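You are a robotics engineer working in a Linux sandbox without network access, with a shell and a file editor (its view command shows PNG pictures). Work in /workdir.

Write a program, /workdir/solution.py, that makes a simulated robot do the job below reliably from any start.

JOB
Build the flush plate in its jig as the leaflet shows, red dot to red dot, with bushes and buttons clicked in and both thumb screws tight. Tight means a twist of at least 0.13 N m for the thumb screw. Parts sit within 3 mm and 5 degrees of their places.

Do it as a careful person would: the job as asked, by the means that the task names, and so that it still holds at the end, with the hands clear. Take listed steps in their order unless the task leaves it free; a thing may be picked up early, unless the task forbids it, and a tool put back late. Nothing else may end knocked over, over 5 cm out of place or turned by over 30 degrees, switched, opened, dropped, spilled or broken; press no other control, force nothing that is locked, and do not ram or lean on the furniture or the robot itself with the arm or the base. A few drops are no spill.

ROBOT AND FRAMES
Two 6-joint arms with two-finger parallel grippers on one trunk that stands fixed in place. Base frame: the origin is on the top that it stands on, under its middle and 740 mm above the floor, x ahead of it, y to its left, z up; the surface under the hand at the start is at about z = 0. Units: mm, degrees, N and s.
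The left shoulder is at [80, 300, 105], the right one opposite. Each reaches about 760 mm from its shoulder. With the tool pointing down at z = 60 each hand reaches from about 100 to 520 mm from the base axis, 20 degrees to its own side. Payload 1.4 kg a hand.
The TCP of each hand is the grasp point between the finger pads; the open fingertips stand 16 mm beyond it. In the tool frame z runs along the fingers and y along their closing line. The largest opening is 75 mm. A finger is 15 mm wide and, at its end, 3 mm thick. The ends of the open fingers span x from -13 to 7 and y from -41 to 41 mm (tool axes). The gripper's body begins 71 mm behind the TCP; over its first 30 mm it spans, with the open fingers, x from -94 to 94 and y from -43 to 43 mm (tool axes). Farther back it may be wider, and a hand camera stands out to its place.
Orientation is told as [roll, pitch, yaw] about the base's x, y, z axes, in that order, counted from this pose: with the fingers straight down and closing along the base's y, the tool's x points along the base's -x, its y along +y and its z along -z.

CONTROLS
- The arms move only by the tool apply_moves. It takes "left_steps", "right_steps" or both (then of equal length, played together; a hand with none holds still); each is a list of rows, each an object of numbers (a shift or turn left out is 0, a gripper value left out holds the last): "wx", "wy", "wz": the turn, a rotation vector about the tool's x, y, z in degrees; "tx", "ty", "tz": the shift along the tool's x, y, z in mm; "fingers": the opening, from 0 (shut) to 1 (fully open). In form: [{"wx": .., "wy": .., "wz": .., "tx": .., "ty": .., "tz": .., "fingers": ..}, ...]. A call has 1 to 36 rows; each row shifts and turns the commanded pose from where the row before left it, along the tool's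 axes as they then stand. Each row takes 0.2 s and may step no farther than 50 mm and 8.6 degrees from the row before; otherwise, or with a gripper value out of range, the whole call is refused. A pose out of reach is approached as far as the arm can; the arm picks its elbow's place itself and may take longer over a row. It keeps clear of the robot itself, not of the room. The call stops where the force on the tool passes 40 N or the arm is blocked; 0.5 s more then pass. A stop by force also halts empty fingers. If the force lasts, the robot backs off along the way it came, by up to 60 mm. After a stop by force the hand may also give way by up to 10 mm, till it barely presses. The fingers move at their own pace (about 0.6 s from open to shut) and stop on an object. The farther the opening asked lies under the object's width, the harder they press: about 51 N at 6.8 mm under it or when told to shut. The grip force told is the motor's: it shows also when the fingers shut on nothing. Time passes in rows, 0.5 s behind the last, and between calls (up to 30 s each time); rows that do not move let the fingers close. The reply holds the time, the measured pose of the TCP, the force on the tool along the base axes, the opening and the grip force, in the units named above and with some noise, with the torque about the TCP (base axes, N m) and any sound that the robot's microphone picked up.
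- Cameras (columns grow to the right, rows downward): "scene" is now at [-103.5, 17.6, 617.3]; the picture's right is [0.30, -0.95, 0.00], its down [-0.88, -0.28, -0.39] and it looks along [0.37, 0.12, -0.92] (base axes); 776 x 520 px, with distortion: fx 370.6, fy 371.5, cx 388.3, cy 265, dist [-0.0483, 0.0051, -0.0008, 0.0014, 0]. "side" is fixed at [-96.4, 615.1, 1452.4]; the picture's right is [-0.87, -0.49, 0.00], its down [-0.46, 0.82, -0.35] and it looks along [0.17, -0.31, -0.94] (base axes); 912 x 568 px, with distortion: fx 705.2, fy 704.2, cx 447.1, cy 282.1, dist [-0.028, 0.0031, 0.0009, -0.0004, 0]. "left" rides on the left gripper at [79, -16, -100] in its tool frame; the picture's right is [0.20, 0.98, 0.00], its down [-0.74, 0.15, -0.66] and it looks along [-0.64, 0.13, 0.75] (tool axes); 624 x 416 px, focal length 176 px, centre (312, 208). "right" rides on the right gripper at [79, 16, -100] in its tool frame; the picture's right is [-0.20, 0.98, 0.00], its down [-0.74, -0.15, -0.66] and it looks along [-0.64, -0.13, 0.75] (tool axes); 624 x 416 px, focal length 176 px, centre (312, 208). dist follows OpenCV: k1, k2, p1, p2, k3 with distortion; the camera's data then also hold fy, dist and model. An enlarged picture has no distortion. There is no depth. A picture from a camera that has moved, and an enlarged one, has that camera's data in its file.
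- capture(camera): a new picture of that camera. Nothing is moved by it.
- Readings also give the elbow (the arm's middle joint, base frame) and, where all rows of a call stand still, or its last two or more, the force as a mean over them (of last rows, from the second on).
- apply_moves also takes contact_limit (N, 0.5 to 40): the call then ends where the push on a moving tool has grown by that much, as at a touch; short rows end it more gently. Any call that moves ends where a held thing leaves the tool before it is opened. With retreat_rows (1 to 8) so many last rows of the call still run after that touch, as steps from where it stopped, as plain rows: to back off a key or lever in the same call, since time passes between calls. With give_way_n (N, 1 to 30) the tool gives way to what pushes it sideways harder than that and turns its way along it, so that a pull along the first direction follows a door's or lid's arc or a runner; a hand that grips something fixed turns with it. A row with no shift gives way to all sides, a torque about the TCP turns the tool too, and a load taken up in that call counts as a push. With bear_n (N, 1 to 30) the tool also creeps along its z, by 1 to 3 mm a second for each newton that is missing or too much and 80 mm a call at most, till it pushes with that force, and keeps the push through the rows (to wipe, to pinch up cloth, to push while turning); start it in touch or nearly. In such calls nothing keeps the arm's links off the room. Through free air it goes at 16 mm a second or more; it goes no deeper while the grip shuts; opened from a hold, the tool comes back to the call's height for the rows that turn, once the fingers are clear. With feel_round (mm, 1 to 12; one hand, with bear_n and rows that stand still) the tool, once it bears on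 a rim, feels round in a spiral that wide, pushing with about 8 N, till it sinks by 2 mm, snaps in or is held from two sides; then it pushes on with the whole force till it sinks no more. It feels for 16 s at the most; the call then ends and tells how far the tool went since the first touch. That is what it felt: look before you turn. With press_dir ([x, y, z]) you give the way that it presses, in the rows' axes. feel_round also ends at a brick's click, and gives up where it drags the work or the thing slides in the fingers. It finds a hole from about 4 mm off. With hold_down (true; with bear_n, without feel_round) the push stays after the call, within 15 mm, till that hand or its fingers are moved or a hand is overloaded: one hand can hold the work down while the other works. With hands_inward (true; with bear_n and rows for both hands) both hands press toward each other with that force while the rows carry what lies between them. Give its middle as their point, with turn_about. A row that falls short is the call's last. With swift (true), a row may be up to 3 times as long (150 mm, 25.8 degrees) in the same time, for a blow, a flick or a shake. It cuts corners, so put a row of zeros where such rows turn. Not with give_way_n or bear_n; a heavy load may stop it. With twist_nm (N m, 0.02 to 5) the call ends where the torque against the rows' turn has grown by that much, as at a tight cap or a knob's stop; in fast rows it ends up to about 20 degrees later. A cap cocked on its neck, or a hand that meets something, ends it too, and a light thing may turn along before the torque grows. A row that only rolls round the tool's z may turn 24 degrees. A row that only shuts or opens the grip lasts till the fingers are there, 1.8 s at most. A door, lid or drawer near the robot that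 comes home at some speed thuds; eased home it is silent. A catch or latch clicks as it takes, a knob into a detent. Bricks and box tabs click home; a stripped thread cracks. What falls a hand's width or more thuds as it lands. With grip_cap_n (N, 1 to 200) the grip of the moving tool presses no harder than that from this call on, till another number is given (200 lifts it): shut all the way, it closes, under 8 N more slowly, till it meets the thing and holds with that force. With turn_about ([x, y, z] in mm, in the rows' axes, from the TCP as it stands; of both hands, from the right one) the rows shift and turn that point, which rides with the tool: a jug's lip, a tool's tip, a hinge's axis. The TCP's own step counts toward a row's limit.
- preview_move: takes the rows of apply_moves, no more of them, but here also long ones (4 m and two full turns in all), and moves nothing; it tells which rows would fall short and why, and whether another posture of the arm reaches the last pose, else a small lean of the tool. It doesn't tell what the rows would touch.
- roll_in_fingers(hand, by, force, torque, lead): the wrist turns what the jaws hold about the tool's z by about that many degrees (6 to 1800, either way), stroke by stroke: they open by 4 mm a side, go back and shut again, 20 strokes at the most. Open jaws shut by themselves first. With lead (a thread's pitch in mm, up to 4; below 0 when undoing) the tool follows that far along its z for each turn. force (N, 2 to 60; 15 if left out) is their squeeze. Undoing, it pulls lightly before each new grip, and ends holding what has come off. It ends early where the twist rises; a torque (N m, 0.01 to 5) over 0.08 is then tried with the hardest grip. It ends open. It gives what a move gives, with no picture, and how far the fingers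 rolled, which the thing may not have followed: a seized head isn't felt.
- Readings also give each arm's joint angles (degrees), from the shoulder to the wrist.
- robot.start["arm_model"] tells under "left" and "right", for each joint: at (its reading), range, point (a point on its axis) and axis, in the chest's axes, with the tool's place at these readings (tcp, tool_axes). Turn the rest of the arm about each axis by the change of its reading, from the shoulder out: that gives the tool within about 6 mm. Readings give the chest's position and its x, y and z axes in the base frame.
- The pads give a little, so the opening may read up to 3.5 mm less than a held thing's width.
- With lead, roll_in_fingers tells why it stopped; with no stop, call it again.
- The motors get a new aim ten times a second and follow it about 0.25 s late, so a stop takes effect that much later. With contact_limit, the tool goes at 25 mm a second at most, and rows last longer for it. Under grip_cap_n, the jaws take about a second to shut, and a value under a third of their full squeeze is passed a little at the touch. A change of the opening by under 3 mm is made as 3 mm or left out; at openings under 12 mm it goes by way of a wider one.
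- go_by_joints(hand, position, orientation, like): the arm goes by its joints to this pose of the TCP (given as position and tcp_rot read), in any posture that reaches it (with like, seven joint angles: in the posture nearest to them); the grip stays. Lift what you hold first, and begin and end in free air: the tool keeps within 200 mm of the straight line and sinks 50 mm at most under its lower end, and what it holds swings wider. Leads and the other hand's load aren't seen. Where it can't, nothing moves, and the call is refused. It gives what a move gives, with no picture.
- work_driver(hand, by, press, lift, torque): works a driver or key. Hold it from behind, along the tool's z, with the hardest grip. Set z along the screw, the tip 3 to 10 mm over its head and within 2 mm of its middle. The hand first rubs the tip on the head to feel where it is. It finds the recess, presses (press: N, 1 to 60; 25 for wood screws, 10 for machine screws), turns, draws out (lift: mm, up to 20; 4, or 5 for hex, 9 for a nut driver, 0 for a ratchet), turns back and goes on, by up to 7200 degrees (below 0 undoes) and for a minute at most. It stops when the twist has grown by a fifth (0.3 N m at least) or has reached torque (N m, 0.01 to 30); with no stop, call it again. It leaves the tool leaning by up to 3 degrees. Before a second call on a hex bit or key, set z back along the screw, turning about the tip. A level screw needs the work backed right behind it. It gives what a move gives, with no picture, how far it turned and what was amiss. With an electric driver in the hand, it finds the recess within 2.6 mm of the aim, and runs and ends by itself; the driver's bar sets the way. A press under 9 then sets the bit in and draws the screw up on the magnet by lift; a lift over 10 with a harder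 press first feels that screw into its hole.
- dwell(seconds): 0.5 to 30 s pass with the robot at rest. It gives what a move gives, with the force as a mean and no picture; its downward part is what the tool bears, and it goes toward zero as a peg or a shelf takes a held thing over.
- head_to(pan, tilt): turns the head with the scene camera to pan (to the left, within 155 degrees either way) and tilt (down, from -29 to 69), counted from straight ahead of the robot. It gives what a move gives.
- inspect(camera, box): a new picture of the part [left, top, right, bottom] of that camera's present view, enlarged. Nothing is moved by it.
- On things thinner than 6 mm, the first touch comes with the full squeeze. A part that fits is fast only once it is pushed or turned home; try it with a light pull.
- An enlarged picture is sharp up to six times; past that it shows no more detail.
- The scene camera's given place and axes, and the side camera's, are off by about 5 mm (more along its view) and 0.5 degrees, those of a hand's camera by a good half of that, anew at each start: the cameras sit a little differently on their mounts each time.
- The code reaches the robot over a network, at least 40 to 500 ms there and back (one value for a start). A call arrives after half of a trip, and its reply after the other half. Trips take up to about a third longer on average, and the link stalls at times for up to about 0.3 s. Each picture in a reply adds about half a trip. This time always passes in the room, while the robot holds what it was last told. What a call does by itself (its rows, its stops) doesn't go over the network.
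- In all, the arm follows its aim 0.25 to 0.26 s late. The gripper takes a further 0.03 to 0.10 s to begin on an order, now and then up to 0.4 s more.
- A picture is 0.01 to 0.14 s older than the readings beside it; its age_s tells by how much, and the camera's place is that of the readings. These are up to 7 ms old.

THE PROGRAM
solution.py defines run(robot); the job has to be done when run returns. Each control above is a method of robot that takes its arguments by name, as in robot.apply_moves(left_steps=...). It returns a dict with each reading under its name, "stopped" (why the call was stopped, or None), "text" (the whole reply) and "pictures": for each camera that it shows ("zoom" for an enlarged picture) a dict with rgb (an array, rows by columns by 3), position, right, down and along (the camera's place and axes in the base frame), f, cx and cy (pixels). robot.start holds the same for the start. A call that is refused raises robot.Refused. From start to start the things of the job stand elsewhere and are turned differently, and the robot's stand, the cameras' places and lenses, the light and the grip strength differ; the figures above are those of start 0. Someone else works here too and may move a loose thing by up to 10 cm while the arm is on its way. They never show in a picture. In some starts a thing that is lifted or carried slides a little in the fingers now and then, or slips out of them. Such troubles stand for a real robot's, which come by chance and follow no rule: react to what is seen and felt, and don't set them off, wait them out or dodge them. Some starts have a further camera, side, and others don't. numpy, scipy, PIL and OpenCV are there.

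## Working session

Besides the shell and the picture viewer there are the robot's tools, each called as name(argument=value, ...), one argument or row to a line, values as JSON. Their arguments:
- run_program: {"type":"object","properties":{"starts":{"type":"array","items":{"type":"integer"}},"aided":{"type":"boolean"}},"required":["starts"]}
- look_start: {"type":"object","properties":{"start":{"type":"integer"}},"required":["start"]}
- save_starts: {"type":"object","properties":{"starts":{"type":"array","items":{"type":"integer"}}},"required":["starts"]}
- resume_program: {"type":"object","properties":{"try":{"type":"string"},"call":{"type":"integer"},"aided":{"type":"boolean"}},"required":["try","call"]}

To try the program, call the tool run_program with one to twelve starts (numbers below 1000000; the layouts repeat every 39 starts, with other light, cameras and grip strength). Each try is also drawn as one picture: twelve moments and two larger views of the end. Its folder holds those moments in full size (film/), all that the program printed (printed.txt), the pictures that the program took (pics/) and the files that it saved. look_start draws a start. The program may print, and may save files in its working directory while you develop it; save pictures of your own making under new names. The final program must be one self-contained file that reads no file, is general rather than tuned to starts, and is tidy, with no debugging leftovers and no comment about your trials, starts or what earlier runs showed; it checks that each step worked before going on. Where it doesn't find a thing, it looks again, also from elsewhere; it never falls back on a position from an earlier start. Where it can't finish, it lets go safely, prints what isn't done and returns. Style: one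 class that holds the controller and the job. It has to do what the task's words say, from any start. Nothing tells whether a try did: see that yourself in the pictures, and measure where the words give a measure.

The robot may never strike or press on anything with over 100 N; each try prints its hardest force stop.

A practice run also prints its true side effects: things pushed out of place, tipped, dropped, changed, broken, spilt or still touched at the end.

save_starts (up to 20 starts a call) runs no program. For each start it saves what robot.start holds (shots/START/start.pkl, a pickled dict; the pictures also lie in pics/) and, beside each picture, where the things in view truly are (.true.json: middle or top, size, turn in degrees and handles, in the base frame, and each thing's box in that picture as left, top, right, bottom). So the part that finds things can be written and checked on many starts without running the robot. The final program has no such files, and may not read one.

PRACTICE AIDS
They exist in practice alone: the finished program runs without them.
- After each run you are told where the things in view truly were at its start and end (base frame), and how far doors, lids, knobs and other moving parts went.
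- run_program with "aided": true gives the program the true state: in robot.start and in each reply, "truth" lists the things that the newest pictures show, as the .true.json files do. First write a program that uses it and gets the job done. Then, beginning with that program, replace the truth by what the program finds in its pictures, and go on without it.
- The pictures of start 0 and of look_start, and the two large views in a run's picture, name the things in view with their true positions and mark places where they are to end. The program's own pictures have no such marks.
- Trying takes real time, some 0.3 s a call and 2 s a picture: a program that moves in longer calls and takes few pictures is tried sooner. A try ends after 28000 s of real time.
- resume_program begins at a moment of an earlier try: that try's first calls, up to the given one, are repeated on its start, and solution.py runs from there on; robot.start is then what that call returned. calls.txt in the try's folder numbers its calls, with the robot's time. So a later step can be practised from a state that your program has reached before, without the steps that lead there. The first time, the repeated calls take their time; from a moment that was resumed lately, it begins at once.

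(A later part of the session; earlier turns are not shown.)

run_program(
  starts=[6],
  aided=true,
)

```text
start 6: the program ran to its end; ended at 26 s after 30 calls; force stops 0; side effects: none; picture: runs/005_start6/film.png
truly, at the start (base frame, mm): back frame middle [160.0, 498.0, 16.0], turned 126.0 degrees; face plate middle [503.0, 452.0, 7.0], turned -115.0 degrees; blue push rod middle [411.0, 18.0, 5.0], turned 102.0 degrees; rocker middle [127.0, -240.0, 5.0], turned -83.0 degrees; green push rod middle [105.0, -124.0, 5.0], turned -40.0 degrees; rocker middle [511.0, -401.0, 5.0], turned -71.0 degrees; spring middle [289.0, -140.0, 45.0], turned -90.0 degrees; spring middle [289.0, -180.0, 45.0], turned -90.0 degrees; spring middle [289.0, -220.0, 45.0], turned -90.0 degrees; spring middle [289.0, -260.0, 45.0], turned -90.0 degrees; guide bush middle [444.0, 148.0, 9.0], turned -119.0 degrees; thumb screw middle [404.0, -399.0, 11.0], turned 164.0 degrees; large button middle [488.0, 49.0, 8.0], turned -92.0 degrees; guide bush middle [461.0, -223.0, 9.0], turned -84.0 degrees; thumb screw middle [319.0, -100.0, 15.0], turned -81.0 degrees; small button middle [231.0, -460.0, 8.0], turned 44.0 degrees
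truly, at the end (base frame, mm): back frame middle [160.0, 498.0, 16.0], turned 126.0 degrees; face plate middle [503.0, 452.0, 7.0], turned -115.0 degrees; blue push rod middle [411.0, 18.0, 5.0], turned 102.0 degrees; rocker middle [127.0, -240.0, 5.0], turned -83.0 degrees; green push rod middle [105.0, -124.0, 5.0], turned -40.0 degrees; rocker middle [511.0, -401.0, 5.0], turned -71.0 degrees; spring middle [289.0, -140.0, 45.0], turned -90.0 degrees; spring middle [289.0, -180.0, 45.0], turned -90.0 degrees; spring middle [289.0, -220.0, 45.0], turned -90.0 degrees; spring middle [289.0, -260.0, 45.0], turned -90.0 degrees; guide bush middle [444.0, 148.0, 9.0], turned -119.0 degrees; thumb screw middle [404.0, -399.0, 11.0], turned 164.0 degrees; large button middle [488.0, 49.0, 8.0], turned -92.0 degrees; guide bush middle [461.0, -223.0, 9.0], turned -84.0 degrees; thumb screw middle [319.0, -100.0, 15.0], turned -81.0 degrees; small button middle [231.0, -460.0, 8.0], turned 44.0 degrees
ze': [14.0, 14.0, 31.0], 'yaw': -90.0, 'tilt': 0, 'foot_top_z': [30.0, 61.0]}, {'name': 'spring', 'centre': [289.0, -260.0, 45.0], 'size': [14.0, 14.0, 31.0], 'yaw': -90.0, 'tilt': 0, 'foot_top_z': [30.0, 61.0]}, {'name': 'guide bush', 'centre': [444.0, 148.0, 9.0], 'size': [18.0, 18.0, 18.0], 'yaw': -119.0, 'tilt': 0, 'foot_top_z': [0.0, 18.0]}, {'name': 'thumb screw', 'centre': [404.0, -399.0, 11.0], 'size': [22.0, 22.0, 30.0], 'yaw': 164.0, 'tilt': 90, 'foot_top_z': [0.0, 22.0]}, {'name': 'large button', 'centre': [488.0, 49.0, 8.0], 'size': [109.0, 59.0, 16.0], 'yaw': -92.0, 'tilt': 0, 'foot_top_z': [0.0, 16.0]}, {'name': 'guide bush', 'centre': [461.0, -223.0, 9.0], 'size': [18.0, 18.0, 18.0], 'yaw': -84.0, 'tilt': 0, 'foot_top_z': [0.0, 18.0]}, {'name': 'thumb screw',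 'centre': [319.0, -100.0, 15.0], 'size': [22.0, 22.0, 30.0], 'yaw': -81.0, 'tilt': 180, 'foot_top_z': [0.0, 30.0]}, {'name': 'small button', 'centre': [231.0, -460.0, 8.0], 'size': [75.0, 59.0, 16.0], 'yaw': 44.0, 'tilt': 0, 'foot_top_z': [0.0, 16.0]}], 'pictures': {}}
clock: 19.9
left_position: [251.2, 450.6, 149.6]
left_tcp_rot: [0.2, 0.1, 30.0]
left_force: [3.6, 1.4, 2.3]
left_moment: [0.03, 0.04, 0.02]
left_grip_width: 75.0
left_grip_force: 0.0
left_joint angles: [-36.8, 3.4, 0.0, 95.5, 81.1, 90.2, -6.8]
left_elbow: [88.1, 320.9, 368.8]
right_position: [396.4, -296.0, 122.5]
right_tcp_rot: [0.4, 1.6, -0.1]
right_force: [0.1, 0.1, -0.8]
right_moment: [-0.02, -0.02, 0.02]
right_grip_width: 75.0
right_grip_force: 0.1
right_joint angles: [0.4, 25.9, 0.0, 73.6, 82.1, 89.6, 0.5]
right_elbow: [195.1, -299.0, 342.9]
chest position: [0.1, -0.1, 105.0]
chest axes: [[1.0, 0.0001, 0.0], [-0.0001, 1.0, 0.0], [0.0, 0.0, 1.0]]
head pan, tilt: [9.8, 60.5]
1.3652987480163574
25.5 None [250.2, 450.5, 149.5] [0.2, 0.2, 30.1] [1.7, 0.5, 0.9] [-36.9, 3.4, 0.0, 95.6, 81.2, 90.2, -6.9] 75.0 []
3.7877066135406494
dict_keys(['stopped', 'text', 'taken', 'truth', 'pictures'])
1.456495761871338
dict_keys(['stopped', 'text', '2.77 times; it has an f, cx and cy of its own', 'truth', 'pictures']) 2.77 times; it has an f, cx and cy of its own
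0.691364049911499
dict_keys(['stopped', 'text', '6.93 times; it has an f, cx and cy of its own', 'truth', 'pictures']) 6.93 times; it has an f, cx and cy of its own (416, 624, 3)
0.5358054637908936
dict_keys(['stopped', 'text', '1.00 times; it has an f, cx and cy of its own', 'truth', 'pictures']) 1.00 times; it has an f, cx and cy of its own (416, 624, 3)
0.5696756839752197
```

```bash
cd /workdir; cut -c1-700 runs/005_start6/printed.txt | head -60; ls runs/005_start6/pics
```

```text
/workdir/runs/005_start6 ['.link', 'solution.py', 'printed.txt', 'pics'] 3.13.15 (main, Aug  5 2026, 12:25:43) [GCC 15.3.0] 2
['Refused', 'start']
clock: 1.0
left_position: [397.6, 296.0, 150.2]
left_tcp_rot: [-0.3, 0.6, 0.0]
left_force: [-9.2, 0.5, -4.2]
left_moment: [0.02, -0.05, 0.01]
left_grip_width: 75.0
left_grip_force: 0.1
left_joint angles: [0.4, 26.2, 0.0, 66.6, 87.8, 89.7, 0.4]
left_elbow: [197.1, 299.1, 341.9]
left hand out of reach, approached as far as the arm can: row 2 (row 2: joint 4 at its end (1 is at the shoulder); short by 6.0 mm and 0.0 degrees)
right_position: [396.4, -296.3, 122.5]
right_tcp_rot: [0.4, 1.6, -0.1]
right_force: [0.0, -1.2, -0.8]
right_moment: [0.0, -0.01, 0.0]
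right_grip_width: 75.0
right_grip_force: 0.1
right_joint angles: [0.4, 25.9, 0.0, 73.6, 82.1, 89.6, 0.5]
right_elbow: [195.1, -299.0, 342.9]
left joints allow a turn about the tool's z of: [120.0, -120.0]
chest position: [0.1, -0.1, 105.0]
chest axes: [[1.0, 0.0, 0.0], [0.0, 1.0, 0.0], [0.0, 0.0, 1.0]]
head pan, tilt: [9.8, 60.5]
dict_keys(['stopped', 'text', 'clock', 'left_position', 'left_tcp_rot', 'left_force', 'left_moment', 'left_grip_width', 'left_grip_force', 'left_joint angles', 'left_elbow', 'left hand out of reach, approached as far as the arm can', 'right_position', 'right_tcp_rot', 'right_force', 'right_moment', 'right_grip_width', 'right_grip_force', 'right_joint angles', 'right_elbow', "left joints allow a turn about the tool's z of", 'chest position', 'chest axes', 'head pan, tilt', 'truth', 'pictures'])
0.9898355007171631
[{'name': 'back frame', 'centre': [160.0, 498.0, 16.0], 'size': [260.0, 100.0, 32.0], 'yaw': 126.0, 'tilt': 0, 'foot_top_z': [0.0, 33.0]}, {'name': 'face plate', 'centre': [503.0, 452.0, 7.0], 'size': [270.0, 110.0, 14.0], 'yaw': -115.0, 'tilt': 0, 'foot_top_z': [0.0, 14.0]}, {'name': 'blue push rod', 'centre': [411.0, 18.0, 5.0], 'size': [14.0, 14.0, 35.0], 'yaw': 102.0, 'tilt': 81, 'foot_top_z': [-6.0, 16.0]}, {'name': 'rocker', 'centre': [127.0, -240.0, 5.0], 'size': [38.0, 24.0, 9.0], 'yaw': -83.0, 'tilt': 0, 'foot_top_z': [0.0, 9.0]}, {'name': 'green push rod', 'centre': [105.0, -124.0, 5.0], 'size': [14.0, 14.0, 35.0], 'yaw': -40.0, 'tilt': 81, 'foot_top_z': [-6.0, 16.0]}, {'name': 'ro
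1.8 None [398.2, 296.3, 149.9] [-0.3, 0.6, 0.0] [-2.4, -0.1, -1.5] [0.4, 26.3, 0.0, 66.4, 87.8, 89.7, 0.4] 75.0 []
0.676588773727417
2.7 None [398.2, 296.3, 149.9] [-0.3, 0.6, 0.0] [-1.9, -0.5, -1.6] [0.4, 26.3, 0.0, 66.4, 87.8, 89.7, 0.4] 75.0 []
0.5805890560150146
3.5 None [398.2, 296.3, 149.9] [-0.3, 0.6, 0.0] [-2.9, -1.9, -0.5] [0.4, 26.3, 0.0, 66.4, 87.8, 89.7, 0.4] 75.0 []
0.7317407131195068
4.4 None [398.4, 296.6, 149.9] [-0.3, 0.5, 0.1] [3.1, 0.5, 1.2] [0.3, 26.3, 0.0, 66.4, 87.7, 89.7, 0.4] 75.0 []
5.2 None [398.2, 296.5, 149.8] [-0.3, 0.5, 0.1] [1.3, -0.2, 0.3] [0.3, 26.3, 0.0, 66.4, 87.8, 89.7, 0.4] 75.0 []
6.0 None [398.4, 297.7, 149.7] [-0.3, 0.5, 0.1] [-0.2, -0.9, 0.4] [0.2, 26.3, 0.0, 66.4, 87.7, 89.7, 0.3] 75.0 []
6.8 None [398.0, 298.0, 149.9] [-0.3, 0.6, 0.1] [0.8, -0.6, 0.2] [0.1, 26.3, 0.0, 66.5, 87.8, 89.7, 0.2] 75.0 []
7.7 None [398.2, 300.1, 150.1] [-0.3, 0.6, 0.1] [0.9, 0.0, -0.6] [-0.2, 26.3, 0.0, 66.5, 87.8, 89.7, 0.0] 75.0 []
8.5 None [398.1, 302.2, 150.0] [-0.3, 0.6, 0.1] [3.5, -0.4, 0.7] [-0.5, 26.3, 0.0, 66.5, 87.8, 89.7, -0.3] 75.0 []
9.3 None [396.7, 301.9, 149.8] [-0.3, 0.7, 0.1] [2.2, -0.6, 0.6] [-0.5, 26.1, 0.0, 66.9, 87.8, 89.7, -0.3] 75.0 []
10.2 None [396.6, 301.5, 149.9] [-0.3, 0.8, 0.1] [1.6, -0.2, 0.4] [-0.4, 26.1, 0.0, 66.9, 87.8, 89.7, -0.3] 75.0 []
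11.0 None [394.5, 302.1, 149.7] [-0.3, 0.9, 0.1] [3.6, -0.6, 1.7] [-0.5, 25.6, 0.0, 67.6, 87.7, 89.7, -0.4] 75.0 []
11.8 None [393.5, 301.9, 150.4] [-0.3, 0.9, 0.1] [2.3, -0.1, 0.5] [-0.5, 25.4, 0.0, 67.8, 87.7, 89.7, -0.3] 75.0 []
12.6 None [392.3, 302.1, 150.3] [-0.3, 0.9, 0.1] [1.8, 0.6, 1.4] [-0.5, 25.1, 0.0, 68.2, 87.6, 89.7, -0.3] 75.0 []
13.5 None [391.2, 302.1, 150.4] [-0.3, 0.8, 0.1] [3.0, -0.4, 1.0] [-0.5, 24.8, 0.0, 68.6, 87.4, 89.7, -0.3] 75.0 []
14.3 None [391.5, 302.3, 148.8] [-0.3, 0.9, 0.1] [2.9, -0.3, 0.2] [-0.5, 24.8, 0.0, 69.0, 87.1, 89.7, -0.4] 75.0 []
15.1 None [391.0, 302.2, 147.6] [-0.3, 0.9, 0.1] [2.8, -0.5, 0.3] [-0.5, 24.7, 0.0, 69.4, 86.8, 89.7, -0.4] 75.0 []
15.9 None [391.0, 302.0, 146.3] [-0.3, 0.9, 0.1] [2.3, -0.1, 1.1] [-0.4, 24.6, 0.0, 69.8, 86.5, 89.7, -0.3] 75.0 []
16.8 None [390.9, 301.3, 145.4] [-0.3, 0.9, 0.0] [-0.8, 0.7, -0.5] [-0.3, 24.5, 0.0, 70.2, 86.2, 89.7, -0.3] 75.0 []
17.6 None [390.8, 302.0, 145.3] [-0.3, 0.9, 0.1] [2.2, 0.3, 0.8] [-0.4, 24.5, 0.0, 70.2, 86.2, 89.7, -0.4] 75.0 []
18.4 None [390.8, 302.0, 145.3] [-0.3, 0.9, 0.1] [1.6, -0.2, 0.0] [-0.5, 24.5, 0.0, 70.2, 86.2, 89.7, -0.4] 75.0 []
{'stopped': None, 'text': 'left hand would fall short: row 1 (row 1: joint 4 at its end (1 is at the shoulder); short by 381.0 mm and 0.0 degrees; no clear posture reaches the last pose from here)', 'left hand would fall short': 'row 1 (row 1: joint 4 at its end (1 is at the shoulder); short by 381.0 mm and 0.0 degrees; no clear posture reaches the last pose from here)', 'truth': [{'name': 'back frame', 'centre': [160.0, 498.0, 16.0], 'size': [260.0, 100.0, 32.0], 'yaw': 126.0, 'tilt': 0, 'foot_top_z': [0.0, 33.0]}, {'name': 'face plate', 'centre': [503.0, 452.0, 7.0], 'size': [270.0, 110.0, 14.0], 'yaw': -115.0, 'tilt': 0, 'foot_top_z':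 [0.0, 14.0]}, {'name': 'blue push rod', 'centre': [411
{'stopped': None, 'text': 'every row is in reach', 'every row is in reach': '', 'truth': [{'name': 'back frame', 'centre': [160.0, 498.0, 16.0], 'size': [260.0, 100.0, 32.0], 'yaw': 126.0, 'tilt': 0, 'foot_top_z': [0.0, 33.0]}, {'name': 'face plate', 'centre': [503.0, 452.0, 7.0], 'size': [270.0, 110.0, 14.0], 'yaw': -115.0, 'tilt': 0, 'foot_top_z': [0.0, 14.0]}, {'name': 'blue push rod', 'centre': [411.0, 18.0, 5.0], 'size': [14.0, 14.0, 35.0], 'yaw': 102.0, 'tilt': 81, 'foot_top_z': [-6.0, 16.0]}, {'name': 'rocker', 'centre': [127.0, -240.0, 5.0], 'size': [38.0, 24.0, 9.0], 'yaw': -83.0, 'tilt': 0, 'foot_top_z': [0.0, 9.0]}, {'name': 'green push rod', 'centre': [105.0, -124.0, 5.0], 'size'
clock: 19.9
left_position: [251.2, 450.6, 149.6]
left_tcp_rot: [0.2, 0.1, 30.0]
left_force: [3.6, 1.4, 2.3]
left_moment: [0.03, 0.04, 0.02]
left_grip_width: 75.0
left_grip_force: 0.0
000_left.json
000_left.png
000_right.json
000_right.png
000_scene.json
000_scene.png
000_side.json
000_side.png
031_left.json
031_left.png
032_zoom.json
032_zoom.png
033_zoom.json
033_zoom.png
034_zoom.json
034_zoom.png
```

```bash
mkdir -p /workdir/dev; cd /workdir; cat > dev/ex.py <<'E'
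import numpy as np, cv2, pickle, time
from scipy.spatial.transform import Rotation as Rot
D0=np.diag([-1.,1,-1])
def rpy2R(rpy): return Rot.from_euler('xyz',rpy,degrees=True).as_matrix()@D0
def R2rpy(R): return Rot.from_matrix(R@D0).as_euler('xyz',degrees=True)
def rv(v): return Rot.from_rotvec(v,degrees=True).as_matrix()
def lg(R): return Rot.from_matrix(R).as_rotvec(degrees=True)
BASE={'left':np.array([60.,300,105]),'right':np.array([60.,-300,105])}
LIM=np.array([[-148,173],[-88,118],[2,175],[-88,88],[2,178],[-118,118]],float)
def Ry(a): c,s=np.cos(np.radians(a)),np.sin(np.radians(a)); return np.array([[c,0,s],[0,1,0],[-s,0,c]])
def Rz(a): c,s=np.cos(np.radians(a)),np.sin(np.radians(a)); return np.array([[c,-s,0],[s,c,0],[0,0,1]])
def Rx(a): c,s=np.cos(np.radians(a)),np.sin(np.radians(a)); return np.array([[1,0,0],[0,c,-s],[0,s,c]])
def fk(hand,q,chain=False):
    s=1 if hand=='right' else -1
    R1=Rz(s*q[0]); p2=BASE[hand]+R1@[20,0,0]
    R2=R1@Ry(q[1]); p3=p2+R2@[0,0,264]
    R3=R1@Ry(q[1]+q[2]-90); p4=p3+R3@[245,0,60]
    R4=R1@Ry(q[1]+q[2]+q[3]-180); p5=p4+R4@[0,0,-74]
    R5=R4@Rx(-s*(q[4]-90)); R6=R5@Rz(-s*q[5])
    R=R6@D0; p=p5+R@[44,0,165.6]
    if chain: return p,R,[BASE[hand],p2,p3,p4,p5,p5],[np.array([0,0,s*1.]),R1[:,1],R1[:,1],R1[:,1],-s*R4[:,0],-s*R5[:,2]]
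    return p,R
def ik(hand,p,R):
    s=1 if hand=='right' else -1
    w=p-R@[44,0,165.6]-BASE[hand]
    a=np.degrees(np.arctan2(w[1],w[0]))
    M=Rz(-a)@R@D0
    e=Rot.from_matrix(M).as_euler('YXZ',degrees=True)
    p4=np.array([np.hypot(w[0],w[1])-20,0,w[2]])+Ry(e[0])@[0,0,74]
    d=np.hypot(p4[0],p4[2]); L=np.hypot(245,60)
    c=(264**2+d*d-L*L)/(2*264*d)
    if abs(c)>1: return None
    q2=np.degrees(np.arctan2(p4[0],p4[2])-np.arccos(c))
    f=p4-Ry(q2)@[0,0,264]
    q23=np.degrees(np.arctan2(-f[2],f[0])+np.arctan2(60,245))+90
    return np.array([s*a,q2,q23-q2,e[0]+180-q23,90-s*e[1],-s*e[2]])
def ok(hand,p,R,m=2):
    q=ik(hand,np.array(p,float),R)
    return q is not None and (q>LIM[:,0]+m).all() and (q<LIM[:,1]-m).all()
class Ex:
    def __init__(s,robot):
        s.robot=robot; s.r=robot.start; s.n=0; s.log=[]
    def pose(s,h): return np.array(s.r[h+'_position']),rpy2R(s.r[h+'_tcp_rot'])
    def q(s,h): return np.delete(s.r[h+'_joint angles'],2)
    def upd(s,r):
        s.r=r
        if r['stopped']: print('STOP',r['stopped'])
        for k in r:
            if 'reach' in k or 'sound' in k: print(k,r[k])
        return r
    def go(s,h,p,R):
        q=ik(h,np.array(p,float),R)
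        return s.upd(s.robot.go_by_joints(hand=h,position=[float(x) for x in p],orientation=[float(x) for x in R2rpy(R)],like=[float(x) for x in np.insert(q,2,0)]))
    def move(s,h,p,R=None,step=30,ang=8,fingers=None,hold=0,**kw):
        p0,R0=s.pose(h); p=np.array(p,float)
        if R is None: R=R0
        w=lg(R0.T@R); n=int(max(1,np.ceil(np.linalg.norm(p-p0)/step),np.ceil(np.linalg.norm(w)/ang)))
        rows=[]
        for i in range(n):
            t=(R0@rv(w*i/n)).T@(p-p0)/n
            rows.append(dict(zip(['wx','wy','wz','tx','ty','tz'],map(float,np.r_[w/n,t]))))
        rows+=[{'tx':0.}]*hold
        if fingers is not None: rows[0]['fingers']=fingers
        for i in range(0,len(rows),36):
            r=s.upd(s.robot.apply_moves(**{h+'_steps':rows[i:i+36]},**kw))
            if r['stopped']: break
        return r
    def grip(s,h,f,n=1,**kw): return s.upd(s.robot.apply_moves(**{h+'_steps':[{'fingers':f}]*n},**kw))
    def snap(s,cam,name,box=None):
        r=s.robot.capture(camera=cam) if box is None else s.robot.inspect(camera=cam,box=[float(b) for b in box])
        pic=r['pictures'][cam if box is None else 'zoom']
        cv2.imwrite(name+'.png',pic['rgb'][:,:,::-1])
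        pickle.dump(dict(pic=pic,r={k:v for k,v in s.r.items() if k not in('pictures',)},truth=r.get('truth'),cam=cam),open(name+'.pkl','wb'))
        return pic
def proj(c,P):
    d=np.atleast_2d(P)-c['position']; z=d@c['along']; x=d@c['right']/z; y=d@c['down']/z
    if 'dist' in c:
        k1,k2,p1,p2,k3=c['dist']; r2=x*x+y*y; g=1+k1*r2+k2*r2*r2
        x,y=x*g+2*p1*x*y+p2*(r2+2*x*x),y*g+p1*(r2+2*y*y)+2*p2*x*y
    return np.c_[c['f']*x+c['cx'],c.get('fy',c['f'])*y+c['cy']]
def back(c,uv,z=0):
    uv=np.atleast_2d(uv).astype(float)
    d=np.outer((uv[:,0]-c['cx'])/c['f'],c['right'])+np.outer((uv[:,1]-c['cy'])/c['f'],c['down'])+c['along']
    return c['position']+d*((z-c['position'][2])/d[:,2])[:,None]
E
python3 - <<'E'
import sys; sys.path.insert(0,'/workdir/dev')
from ex import *
np.set_printoptions(precision=2,suppress=True)
for i in [0,2,25,9,14]:
    d=pickle.load(open(f'/workdir/shots/{i}/start.pkl','rb'))
    for h in ['left','right']:
        q=np.delete(d['arm_model'][h]['at'],2); p,R=fk(h,q)
        print(h,p-d[h+'_position'],lg(R@rpy2R(d[h+'_tcp_rot']).T),ik(h,p,R)-q)
        c=d['pictures'][h]; R=rpy2R(d[h+'_tcp_rot']); 
        print('   ',R.T@(c['position']-d[h+'_position']),np.round(R.T@c['right']*100,2),np.round(R.T@c['along']*100,2),c['f'],c['cx'])
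print(fk('left',[-36.8, 3.4, 95.5, 81.1, 90.2, -6.8])[0])
for i in range(0,40,3):
    d=pickle.load(open(f'/workdir/shots/{i}/start.pkl','rb'))
    c=d['pictures']['scene']; print(c['position'],c['f'],c['cx'],c['cy'],c['rgb'].shape,d['pictures']['left']['f'],d['pictures']['left']['rgb'].shape,d['chest position'])
E
```

```text
left [ 0.   -0.17  0.44] [ 0.03 -0.01 -0.02] [-0. -0.  0. -0.  0. -0.]
    [  77.1   -16.   -100.89] [20.16 97.95 -0.01] [-64.32  13.25  75.41] 176.4 312.0
right [ 0.04 -0.1   0.7 ] [-0.05  0.04  0.  ] [ 0.  0. -0.  0.  0.  0.]
    [  79.19   16.5  -101.41] [-20.37  97.91   0.14] [-64.2  -13.47  75.47] 176.4 312.0
left [-0.06 -0.19  0.5 ] [ 0.03 -0.01  0.02] [-0.  0. -0.  0.  0. -0.]
    [  77.04  -17.63 -100.88] [20.25 97.93 -0.24] [-64.35  13.48  75.35] 176.4 312.0
right [-0.16  0.05  0.57] [-0.05  0.   -0.04] [ 0. -0.  0. -0.  0.  0.]
    [  78.89   17.1  -101.18] [-20.4   97.89  -0.11] [-64.27 -13.31  75.45] 176.4 312.0
left [-0.04  0.03  0.57] [0.   0.   0.03] [ 0. -0.  0. -0.  0.  0.]
    [  77.85  -17.65 -100.77] [20.28 97.92  0.09] [-64.4   13.26  75.34] 176.4 312.0
right [0.1  0.1  0.56] [-0.01  0.02  0.01] [ 0. -0.  0.  0.  0. -0.]
    [  78.43   16.78 -100.98] [-20.29  97.92   0.06] [-64.37 -13.4   75.35] 176.4 312.0
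left [0.01 0.11 0.79] [-0.04 -0.04  0.03] [ 0. -0.  0.  0.  0.  0.]
    [  79.59  -14.55 -101.16] [20.27 97.93 -0.08] [-64.38  13.39  75.33] 176.4 312.0
right [ 0.06 -0.12  0.53] [ 0.01 -0.03 -0.03] [-0.  0. -0. -0.  0. -0.]
    [  78.82   15.73 -101.03] [-20.45  97.89  -0.17] [-64.33 -13.3   75.39] 176.4 312.0
left [-0.01 -0.07  0.43] [-0.04  0.03  0.04] [ 0. -0.  0. -0.  0.  0.]
    [  78.09  -17.65 -100.42] [20.33 97.91  0.09] [-64.26  13.26  75.45] 176.4 312.0
right [ 0.07 -0.01  0.74] [ 0.04 -0.02  0.  ] [-0. -0.  0.  0.  0. -0.]
    [  78.45   16.53 -101.  ] [-20.34  97.91  -0.09] [-64.31 -13.3   75.42] 176.4 312.0
[251.35 450.38 150.33]
[-103.5   17.6  617.3] 370.6 388.3 265.0 (520, 776, 3) 176.4 (416, 624, 3) [0.1, 0.1, 105.0]
[-90.7  17.8 628.8] 385.5 388.3 265.0 (520, 776, 3) 176.4 (416, 624, 3) [0.0, -0.0, 105.0]
[-93.1  11.6 625. ] 329.2 388.3 265.0 (520, 776, 3) 176.4 (416, 624, 3) [0.1, -0.1, 105.0]
[-106.3   20.9  616.2] 378.7 388.3 265.0 (520, 776, 3) 176.4 (416, 624, 3) [-0.3, 0.0, 105.0]
[-90.4  22.3 630.5] 399.7 388.3 265.0 (520, 776, 3) 176.4 (416, 624, 3) [-0.0, 0.0, 105.0]
[-91.4  13.3 627. ] 431.7 388.3 265.0 (520, 776, 3) 176.4 (416, 624, 3) [-0.1, 0.0, 105.2]
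[-93.4  21.4 627. ] 343.2 388.3 265.0 (520, 776, 3) 176.4 (416, 624, 3) [0.0, -0.0, 104.9]
[-104.2   33.4  622.2] 398.0 388.3 265.0 (520, 776, 3) 176.4 (416, 624, 3) [-0.0, -0.2, 105.1]
[-98.4  30.5 625.8] 385.6 388.3 265.0 (520, 776, 3) 176.4 (416, 624, 3) [0.0, 0.1, 104.9]
[-83.4 -20.5 638.4] 339.9 388.3 265.0 (520, 776, 3) 176.4 (416, 624, 3) [0.1, -0.1, 105.2]
[-99.   24.2 622.7] 375.0 388.3 265.0 (520, 776, 3) 176.4 (416, 624, 3) [-0.0, -0.1, 105.1]
[-94.8  24.4 626.7] 360.3 388.3 265.0 (520, 776, 3) 176.4 (416, 624, 3) [-0.1, -0.1, 105.0]
[-100.1   29.4  623.9] 333.6 388.3 265.0 (520, 776, 3) 176.4 (416, 624, 3) [0.0, 0.0, 105.1]
[-104.4   16.9  613.8] 397.9 388.3 265.0 (520, 776, 3) 176.4 (416, 624, 3) [-0.2, 0.1, 104.9]
```

```bash
cd /workdir; sed -i 's/165\.6/166.2/g' dev/ex.py; python3 - <<'E'
import sys,json; sys.path.insert(0,'/workdir/dev')
from ex import *
np.set_printoptions(precision=1,suppress=True)
c={k:np.array(v) for k,v in json.load(open('runs/004_start6/pics/006_zoom.json')).items()}; print(c); im=cv2.imread('runs/004_start6/jig.png'); print(im.shape)
sy=im.shape[0]/520
for z in (15,20):
  P=back(c,np.array([[119,73],[733,157],[709,440],[32,337],[269,225],[519,262],[244,341]])*[1,sy],z); print(P, P[:4].mean(0))
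c={k:np.array(v) for k,v in json.load(open('runs/004_start6/pics/007_zoom.json')).items()}; im=cv2.imread('runs/004_start6/rack.png'); sy=im.shape[0]/520
P=back(c,(np.array([[858,104],[1459,190],[1492,400],[848,303],[912,259],[1011,274],[1111,289],[1213,304],[1315,320],[1418,336],[918,160]])-[776,0])*[1,sy],30); print(P)
E
cat > solution.py <<'E'
import sys; sys.path.insert(0,'/workdir/dev')
from ex import *
def run(robot):
    e=Ex(robot)
    def zoomon(cam,name,P,rad):
        c=e.r['pictures'].get(cam) if False else e.snap(cam,name+'_w')
        uv=proj(c,P)[0]; d=(np.array(P)-c['position'])@c['along']; h=max(c['f']*rad/d,c['rgb'].shape[0]/12)
        e.snap(cam,name,[uv[0]-1.5*h,uv[1]-h,uv[0]+1.5*h,uv[1]+h])
    def view(h,name,P,yaw,pitch,dist,rad):
        # camera axis through P
        R=rpy2R([0,pitch,yaw]); cam=np.array([79,-16 if h=='left' else 16,-101.]); al=np.array([-.643,.133 if h=='left' else -.133,.754])
        p=np.array(P)-R@(cam+al*dist)
        if not ok(h,p,R): print(name,'unreachable',ik(h,p,R)); return
        e.go(h,p,R); zoomon(h,name,P,rad)
    e.go('left',[300,300,200],rpy2R([0,0,0]))
    e.go('right',[300,-300,200],rpy2R([0,0,0]))
    for k,(y,pt) in enumerate([(60,25),(126,20),(10,10)]):
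        view('left',f'frame{k}',[160,498,16],y,pt,260,105)
    e.go('left',[160,498,170],rpy2R([0,0,36]))
    e.snap('left','frame3')
    view('left','face0',[503,452,7],20,-10,260,105)
    e.go('left',[200,560,200],rpy2R([0,0,60]))
    view('right','rocker0',[127,-240,5],30,0,200,30)
    view('right','rocker1',[127,-240,5],100,0,200,30)
    view('right','rod0',[105,-124,5],60,-10,200,30)
    view('right','screw0',[404,-399,11],-20,-10,200,30)
    view('right','bush0',[461,-223,9],10,-25,200,30)
    view('right','screw1',[319,-100,15],30,-25,200,30)
    view('right','button0',[231,-460,8],-40,-25,200,50)
    view('right','spring0',[289,-240,45],0,-25,210,40)
    e.go('right',[200,-560,200],rpy2R([0,0,-60]))
    e.upd(robot.head_to(pan=50,tilt=50))
    zoomon('scene','sframe',[160,498,16],110)
    zoomon('scene','sface',[503,452,7],110)
E
```

```text
{'position': array([-93.1,  11.6, 625. ]), 'right': array([ 0.2, -1. ,  0. ]), 'down': array([-0.9, -0.1, -0.5]), 'along': array([ 0.5,  0.1, -0.9]), 'f': array(1494.5), 'cx': array(403.8), 'cy': array(350.7), 'age_s': array(0.1)}
(519, 776, 3)
[[386.8 245.9  15. ]
 [386.8 -74.7  15. ]
 [225.3 -74.   15. ]
 [225.1 244.4  15. ]
 [306.3 147.9  15. ]
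 [305.8  23.7  15. ]
 [240.  145.4  15. ]] [306.   85.4  15. ]
[[382.8 244.   20. ]
 [382.9 -74.   20. ]
 [222.7 -73.3  20. ]
 [222.5 242.5  20. ]
 [303.  146.8  20. ]
 [302.5  23.6  20. ]
 [237.2 144.3  20. ]] [302.7  84.8  20. ]
[[ 321.5 -109.5   30. ]
 [ 321.1 -357.7   30. ]
 [ 225.6 -357.5   30. ]
 [ 225.2 -109.4   30. ]
 [ 249.7 -134.2   30. ]
 [ 249.6 -173.8   30. ]
 [ 249.6 -213.4   30. ]
 [ 249.7 -253.4   30. ]
 [ 249.3 -293.    30. ]
 [ 249.  -332.6   30. ]
 [ 297.5 -135.5   30. ]]
```

run_program(
  starts=[6],
)

```text
start 6: the program crashed; ended at 0 s after 1 calls; force stops 0; side effects: none; picture: runs/006_start6/film.png
truly, at the start (base frame, mm): back frame middle [160.0, 498.0, 16.0], turned 126.0 degrees; face plate middle [503.0, 452.0, 7.0], turned -115.0 degrees; blue push rod middle [411.0, 18.0, 5.0], turned 102.0 degrees; rocker middle [127.0, -240.0, 5.0], turned -83.0 degrees; green push rod middle [105.0, -124.0, 5.0], turned -40.0 degrees; rocker middle [511.0, -401.0, 5.0], turned -71.0 degrees; spring middle [289.0, -140.0, 45.0], turned -90.0 degrees; spring middle [289.0, -180.0, 45.0], turned -90.0 degrees; spring middle [289.0, -220.0, 45.0], turned -90.0 degrees; spring middle [289.0, -260.0, 45.0], turned -90.0 degrees; guide bush middle [444.0, 148.0, 9.0], turned -119.0 degrees; thumb screw middle [404.0, -399.0, 11.0], turned 164.0 degrees; large button middle [488.0, 49.0, 8.0], turned -92.0 degrees; guide bush middle [461.0, -223.0, 9.0], turned -84.0 degrees; thumb screw middle [319.0, -100.0, 15.0], turned -81.0 degrees; small button middle [231.0, -460.0, 8.0], turned 44.0 degrees
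truly, at the end (base frame, mm): back frame middle [160.0, 498.0, 16.0], turned 126.0 degrees; face plate middle [503.0, 452.0, 7.0], turned -115.0 degrees; blue push rod middle [411.0, 18.0, 5.0], turned 102.0 degrees; rocker middle [127.0, -240.0, 5.0], turned -83.0 degrees; green push rod middle [105.0, -124.0, 5.0], turned -40.0 degrees; rocker middle [511.0, -401.0, 5.0], turned -71.0 degrees; spring middle [289.0, -140.0, 45.0], turned -90.0 degrees; spring middle [289.0, -180.0, 45.0], turned -90.0 degrees; spring middle [289.0, -220.0, 45.0], turned -90.0 degrees; spring middle [289.0, -260.0, 45.0], turned -90.0 degrees; guide bush middle [444.0, 148.0, 9.0], turned -119.0 degrees; thumb screw middle [404.0, -399.0, 11.0], turned 164.0 degrees; large button middle [488.0, 49.0, 8.0], turned -92.0 degrees; guide bush middle [461.0, -223.0, 9.0], turned -84.0 degrees; thumb screw middle [319.0, -100.0, 15.0], turned -81.0 degrees; small button middle [231.0, -460.0, 8.0], turned 44.0 degrees
Traceback (most recent call last):
  File "solution.py", line 15, in run
    e.go('left',[300,300,200],rpy2R([0,0,0]))
    ~~~~^^^^^^^^^^^^^^^^^^^^^^^^^^^^^^^^^^^^^
  File "/workdir/dev/ex.py", line 53, in go
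    return s.upd(s.robot.go_by_joints(hand=h,position=[float(x) for x in p],orientation=[float(x) for x in R2rpy(R)],like=[float(x) for x in np.insert(q,2,0)]))
                 ~~~~~~~~~~~~~~~~~~~~^^^^^^^^^^^^^^^^^^^^^^^^^^^^^^^^^^^^^^^^^^^^^^^^^^^^^^^^^^^^^^^^^^^^^^^^^^^^^^^^^^^^^^^^^^^^^^^^^^^^^^^^^^^^^^^^^^^^^^^^^^
Refused: it found no way there; nothing moved
```

```bash
cd /workdir; python3 - <<'E'
import sys,json; sys.path.insert(0,'/workdir/dev')
from ex import *
for yaw in (0,90):
  print('roll',yaw)
  for pitch in (45,30,15,0,-15,-30,-45,-60):
    s=''
    for r in range(50,751,50):
        zs=[z for z in range(0,420,10) if ok('left',[60+r,300,z],Ry(pitch)@Rz(yaw)@D0,0)]
        s+=f' {r}:'+(f'{zs[0]}-{zs[-1]}' if zs else '-')
    print(pitch,s)
E
```

```text
roll 0
45  50:0-90 100:0-80 150:0-60 200:0-20 250:- 300:- 350:- 400:- 450:- 500:- 550:- 600:- 650:- 700:- 750:-
30  50:0-90 100:0-100 150:0-90 200:0-80 250:0-50 300:0-10 350:- 400:- 450:- 500:- 550:- 600:- 650:- 700:- 750:-
15  50:0-100 100:0-120 150:0-130 200:0-130 250:0-120 300:0-90 350:0-60 400:- 450:- 500:- 550:- 600:- 650:- 700:- 750:-
0  50:0-110 100:0-140 150:0-160 200:0-170 250:0-170 300:0-160 350:0-140 400:0-110 450:0-50 500:- 550:- 600:- 650:- 700:- 750:-
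-15  50:0-120 100:0-180 150:0-210 200:0-230 250:0-230 300:0-230 350:0-220 400:0-200 450:0-160 500:0-90 550:- 600:- 650:- 700:- 750:-
-30  50:30-150 100:0-220 150:0-260 200:0-290 250:0-300 300:0-300 350:0-300 400:0-280 450:0-250 500:0-200 550:0-130 600:0-10 650:- 700:- 750:-
-45  50:- 100:70-290 150:0-330 200:0-360 250:0-370 300:0-370 350:0-370 400:0-350 450:0-330 500:0-290 550:0-240 600:0-170 650:0-60 700:- 750:-
-60  50:- 100:- 150:100-410 200:40-410 250:20-410 300:0-410 350:0-410 400:0-410 450:0-400 500:0-370 550:0-330 600:0-280 650:0-210 700:0-90 750:-
roll 90
45  50:0-60 100:0-50 150:0-40 200:0-20 250:- 300:- 350:- 400:- 450:- 500:- 550:- 600:- 650:- 700:- 750:-
30  50:0-70 100:0-80 150:0-80 200:0-70 250:0-50 300:0-20 350:- 400:- 450:- 500:- 550:- 600:- 650:- 700:- 750:-
15  50:0-80 100:0-100 150:0-110 200:0-120 250:0-110 300:0-100 350:0-80 400:0-30 450:- 500:- 550:- 600:- 650:- 700:- 750:-
0  50:0-80 100:0-120 150:0-150 200:0-170 250:0-170 300:0-170 350:0-160 400:0-140 450:0-100 500:0-30 550:- 600:- 650:- 700:- 750:-
-15  50:0-70 100:0-150 150:0-190 200:0-220 250:0-240 300:0-240 350:0-240 400:0-230 450:0-200 500:0-160 550:0-80 600:- 650:- 700:- 750:-
-30  50:0-40 100:0-130 150:0-240 200:0-290 250:0-310 300:0-320 350:0-320 400:0-310 450:0-290 500:0-260 550:0-200 600:0-120 650:- 700:- 750:-
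-45  50:0-40 100:0-50 150:10-270 200:20-360 250:0-390 300:0-400 350:0-400 400:0-390 450:0-370 500:0-340 550:0-300 600:0-240 650:0-160 700:0-0 750:-
-60  50:- 100:0-60 150:40-200 200:70-410 250:70-410 300:20-410 350:0-410 400:0-410 450:0-410 500:0-410 550:0-380 600:0-340 650:0-270 700:0-180 750:-
```

```bash
cd /workdir; cat >> dev/ex.py <<'E'
def radial(h,P): return np.degrees(np.arctan2(P[1]-BASE[h][1],P[0]-BASE[h][0]))
def zoomon(e,cam,name,P,rad):
    c=e.snap(cam,name+'_w')
    uv=proj(c,P)[0]; d=(np.array(P)-c['position'])@c['along']; h=max(c['f']*rad/d,c['rgb'].shape[0]/12)
    H,W=c['rgb'].shape[:2]; h=min(h,H/2-1); uv=np.clip(uv,[1.5*h,h],[W-1.5*h,H-h])
    return e.snap(cam,name,[uv[0]-1.5*h,uv[1]-h,uv[0]+1.5*h,uv[1]+h])
def viewpose(h,P,roll,pitch,dist,off=(0,-.45)):
    P=np.array(P,float)
    sg=1 if h=='left' else -1
    cam=np.array([79,-16*sg,-101.]); al=np.array([-.643,.133*sg,.754]); dn=np.array([-.74,.15*sg,-.66]); rt=np.array([.2*sg,.98,0])
    d=al+off[0]*rt+off[1]*dn; d/=np.linalg.norm(d)
    for dp in range(0,50,5):
        R=Rz(radial(h,P))@Ry(pitch-dp)@Rz(roll)@D0
        p=P-R@(cam+d*dist)
        if ok(h,p,R,3) and p[2]>60: return p,R
    return None
def view(e,h,name,P,roll,pitch,dist,rad,off=(0,-.45)):
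    v=viewpose(h,P,roll,pitch,dist,off)
    if v is None: print(name,'unreachable'); return
    print(name,np.round(v[0]),np.round(R2rpy(v[1])))
    try: e.go(h,*v)
    except e.robot.Refused as x: print(name,x); return
    return zoomon(e,h,name,P,rad)
E
cat > solution.py <<'E'
import sys; sys.path.insert(0,'/workdir/dev')
from ex import *
def run(robot):
    e=Ex(robot)
    e.go('left',[360,300,200],rpy2R([0,-20,0]))
    e.go('right',[360,-300,200],rpy2R([0,-20,0]))
    for k,(y,pt) in enumerate([(-27,0),(63,0),(-100,0)]):
        view(e,'left',f'frame{k}',[160,498,16],y,pt,240,100)
    c,s=np.cos(np.radians(126)),np.sin(np.radians(126))
    for k,(d,y) in enumerate([(80,-27),(-80,-27),(80,63),(-80,-100)]):
        view(e,'left',f'framez{k}',[160+c*d,498+s*d,16],y,0,200,50)
    view(e,'left','face0',[503,452,7],0,-10,240,100)
    e.go('left',[200,560,200],rpy2R([0,-20,60])) if ok('left',[200,560,200],rpy2R([0,-20,60])) else None
    view(e,'right','rocker0',[127,-240,5],0,0,180,25)
    view(e,'right','rocker1',[511,-401,5],0,-30,190,25,(0,-.2))
    view(e,'right','rod0',[105,-124,5],0,-10,190,25,(0,-.2))
    view(e,'right','screw0',[404,-399,11],0,-10,180,25)
    view(e,'right','bush0',[461,-223,9],0,-30,190,25,(0,-.1))
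    view(e,'right','screw1',[319,-100,15],0,-25,210,25,(0,-.2))
    view(e,'right','button0',[231,-460,8],0,-25,200,45,(0,-.1))
    view(e,'right','spring0',[289,-240,45],0,-25,200,30,(0,-.1))
    e.upd(robot.head_to(pan=50,tilt=50))
    zoomon(e,'scene','sframe',[160,498,16],110)
    zoomon(e,'scene','sface',[503,452,7],110)
E
cat > dev/mont.py <<'E'
import sys,cv2,numpy as np
out,cols,scale=sys.argv[1],int(sys.argv[2]),float(sys.argv[3])
ims=[]
for f in sys.argv[4:]:
    im=cv2.imread(f)
    if im is None: print('missing',f); continue
    if not ims: H,W=int(im.shape[0]*scale),int(im.shape[1]*scale)
    k=min(W/im.shape[1],H/im.shape[0]); r=cv2.resize(im,None,fx=k,fy=k,interpolation=cv2.INTER_AREA if k<1 else cv2.INTER_CUBIC)[:H,:W]
    im=np.zeros((H,W,3),np.uint8); im[:r.shape[0],:r.shape[1]]=r
    cv2.putText(im,f.split('/')[-1][:-4],(3,13),0,.45,(0,255,255),1); ims.append(im)
while len(ims)%cols: ims.append(ims[0]*0)
cv2.imwrite('/workdir/v/'+out+'.png',np.vstack([np.hstack(ims[i:i+cols]) for i in range(0,len(ims),cols)]))
E
```

```text
(no output)
```

run_program(
  starts=[6],
)

```text
start 6: the program ran to its end; ended at 24 s after 41 calls; force stops 0; side effects: none; picture: runs/007_start6/film.png
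truly, at the start (base frame, mm): back frame middle [160.0, 498.0, 16.0], turned 126.0 degrees; face plate middle [503.0, 452.0, 7.0], turned -115.0 degrees; blue push rod middle [411.0, 18.0, 5.0], turned 102.0 degrees; rocker middle [127.0, -240.0, 5.0], turned -83.0 degrees; green push rod middle [105.0, -124.0, 5.0], turned -40.0 degrees; rocker middle [511.0, -401.0, 5.0], turned -71.0 degrees; spring middle [289.0, -140.0, 45.0], turned -90.0 degrees; spring middle [289.0, -180.0, 45.0], turned -90.0 degrees; spring middle [289.0, -220.0, 45.0], turned -90.0 degrees; spring middle [289.0, -260.0, 45.0], turned -90.0 degrees; guide bush middle [444.0, 148.0, 9.0], turned -119.0 degrees; thumb screw middle [404.0, -399.0, 11.0], turned 164.0 degrees; large button middle [488.0, 49.0, 8.0], turned -92.0 degrees; guide bush middle [461.0, -223.0, 9.0], turned -84.0 degrees; thumb screw middle [319.0, -100.0, 15.0], turned -81.0 degrees; small button middle [231.0, -460.0, 8.0], turned 44.0 degrees
truly, at the end (base frame, mm): back frame middle [160.0, 498.0, 16.0], turned 126.0 degrees; face plate middle [503.0, 452.0, 7.0], turned -115.0 degrees; blue push rod middle [411.0, 18.0, 5.0], turned 102.0 degrees; rocker middle [127.0, -240.0, 5.0], turned -83.0 degrees; green push rod middle [105.0, -124.0, 5.0], turned -40.0 degrees; rocker middle [511.0, -401.0, 5.0], turned -71.0 degrees; spring middle [289.0, -140.0, 45.0], turned -90.0 degrees; spring middle [289.0, -180.0, 45.0], turned -90.0 degrees; spring middle [289.0, -220.0, 45.0], turned -90.0 degrees; spring middle [289.0, -260.0, 45.0], turned -90.0 degrees; guide bush middle [444.0, 148.0, 9.0], turned -119.0 degrees; thumb screw middle [404.0, -399.0, 11.0], turned 164.0 degrees; large button middle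 [488.0, 49.0, 8.0], turned -92.0 degrees; guide bush middle [461.0, -223.0, 9.0], turned -84.0 degrees; thumb screw middle [319.0, -100.0, 15.0], turned -81.0 degrees; small button middle [231.0, -460.0, 8.0], turned 44.0 degrees
frame0 [168. 506. 145.] [ 0.  0. 36.]
frame1 [152. 506. 145.] [  0.   0. 126.]
frame2 [170. 493. 145.] [  0.   0. -37.]
framez0 [124. 583. 106.] [ 0.  0. 52.]
framez1 [228. 443. 106.] [ 0.  0. 15.]
framez2 [ 93. 574. 106.] [  0.   0. 142.]
framez3 [222. 416. 106.] [  0.   0. -58.]
face0 [481. 446. 134.] [  0. -15.  19.]
rocker0 [ 151. -225.   76.] [ 0.  0. 42.]
rocker0 it found no way there; nothing moved
rocker1 unreachable
rod0 [  96. -147.   66.] [  0. -10.  76.]
rod0 it found no way there; nothing moved
screw0 [ 417. -408.   86.] [  0. -10. -16.]
bush0 unreachable
screw1 [ 272. -130.   79.] [ -0. -25.  38.]
button0 unreachable
spring0 [ 232. -247.   87.] [  0. -25.  15.]
spring0 it found no way there; nothing moved
```

```bash
cd /workdir/runs/007_start6; python3 ../../dev/mont.py a 3 1 frame0_w.png frame0.png frame1.png framez0.png framez1.png framez2.png framez3.png sframe.png sface.png
```

```text
(no output)
```

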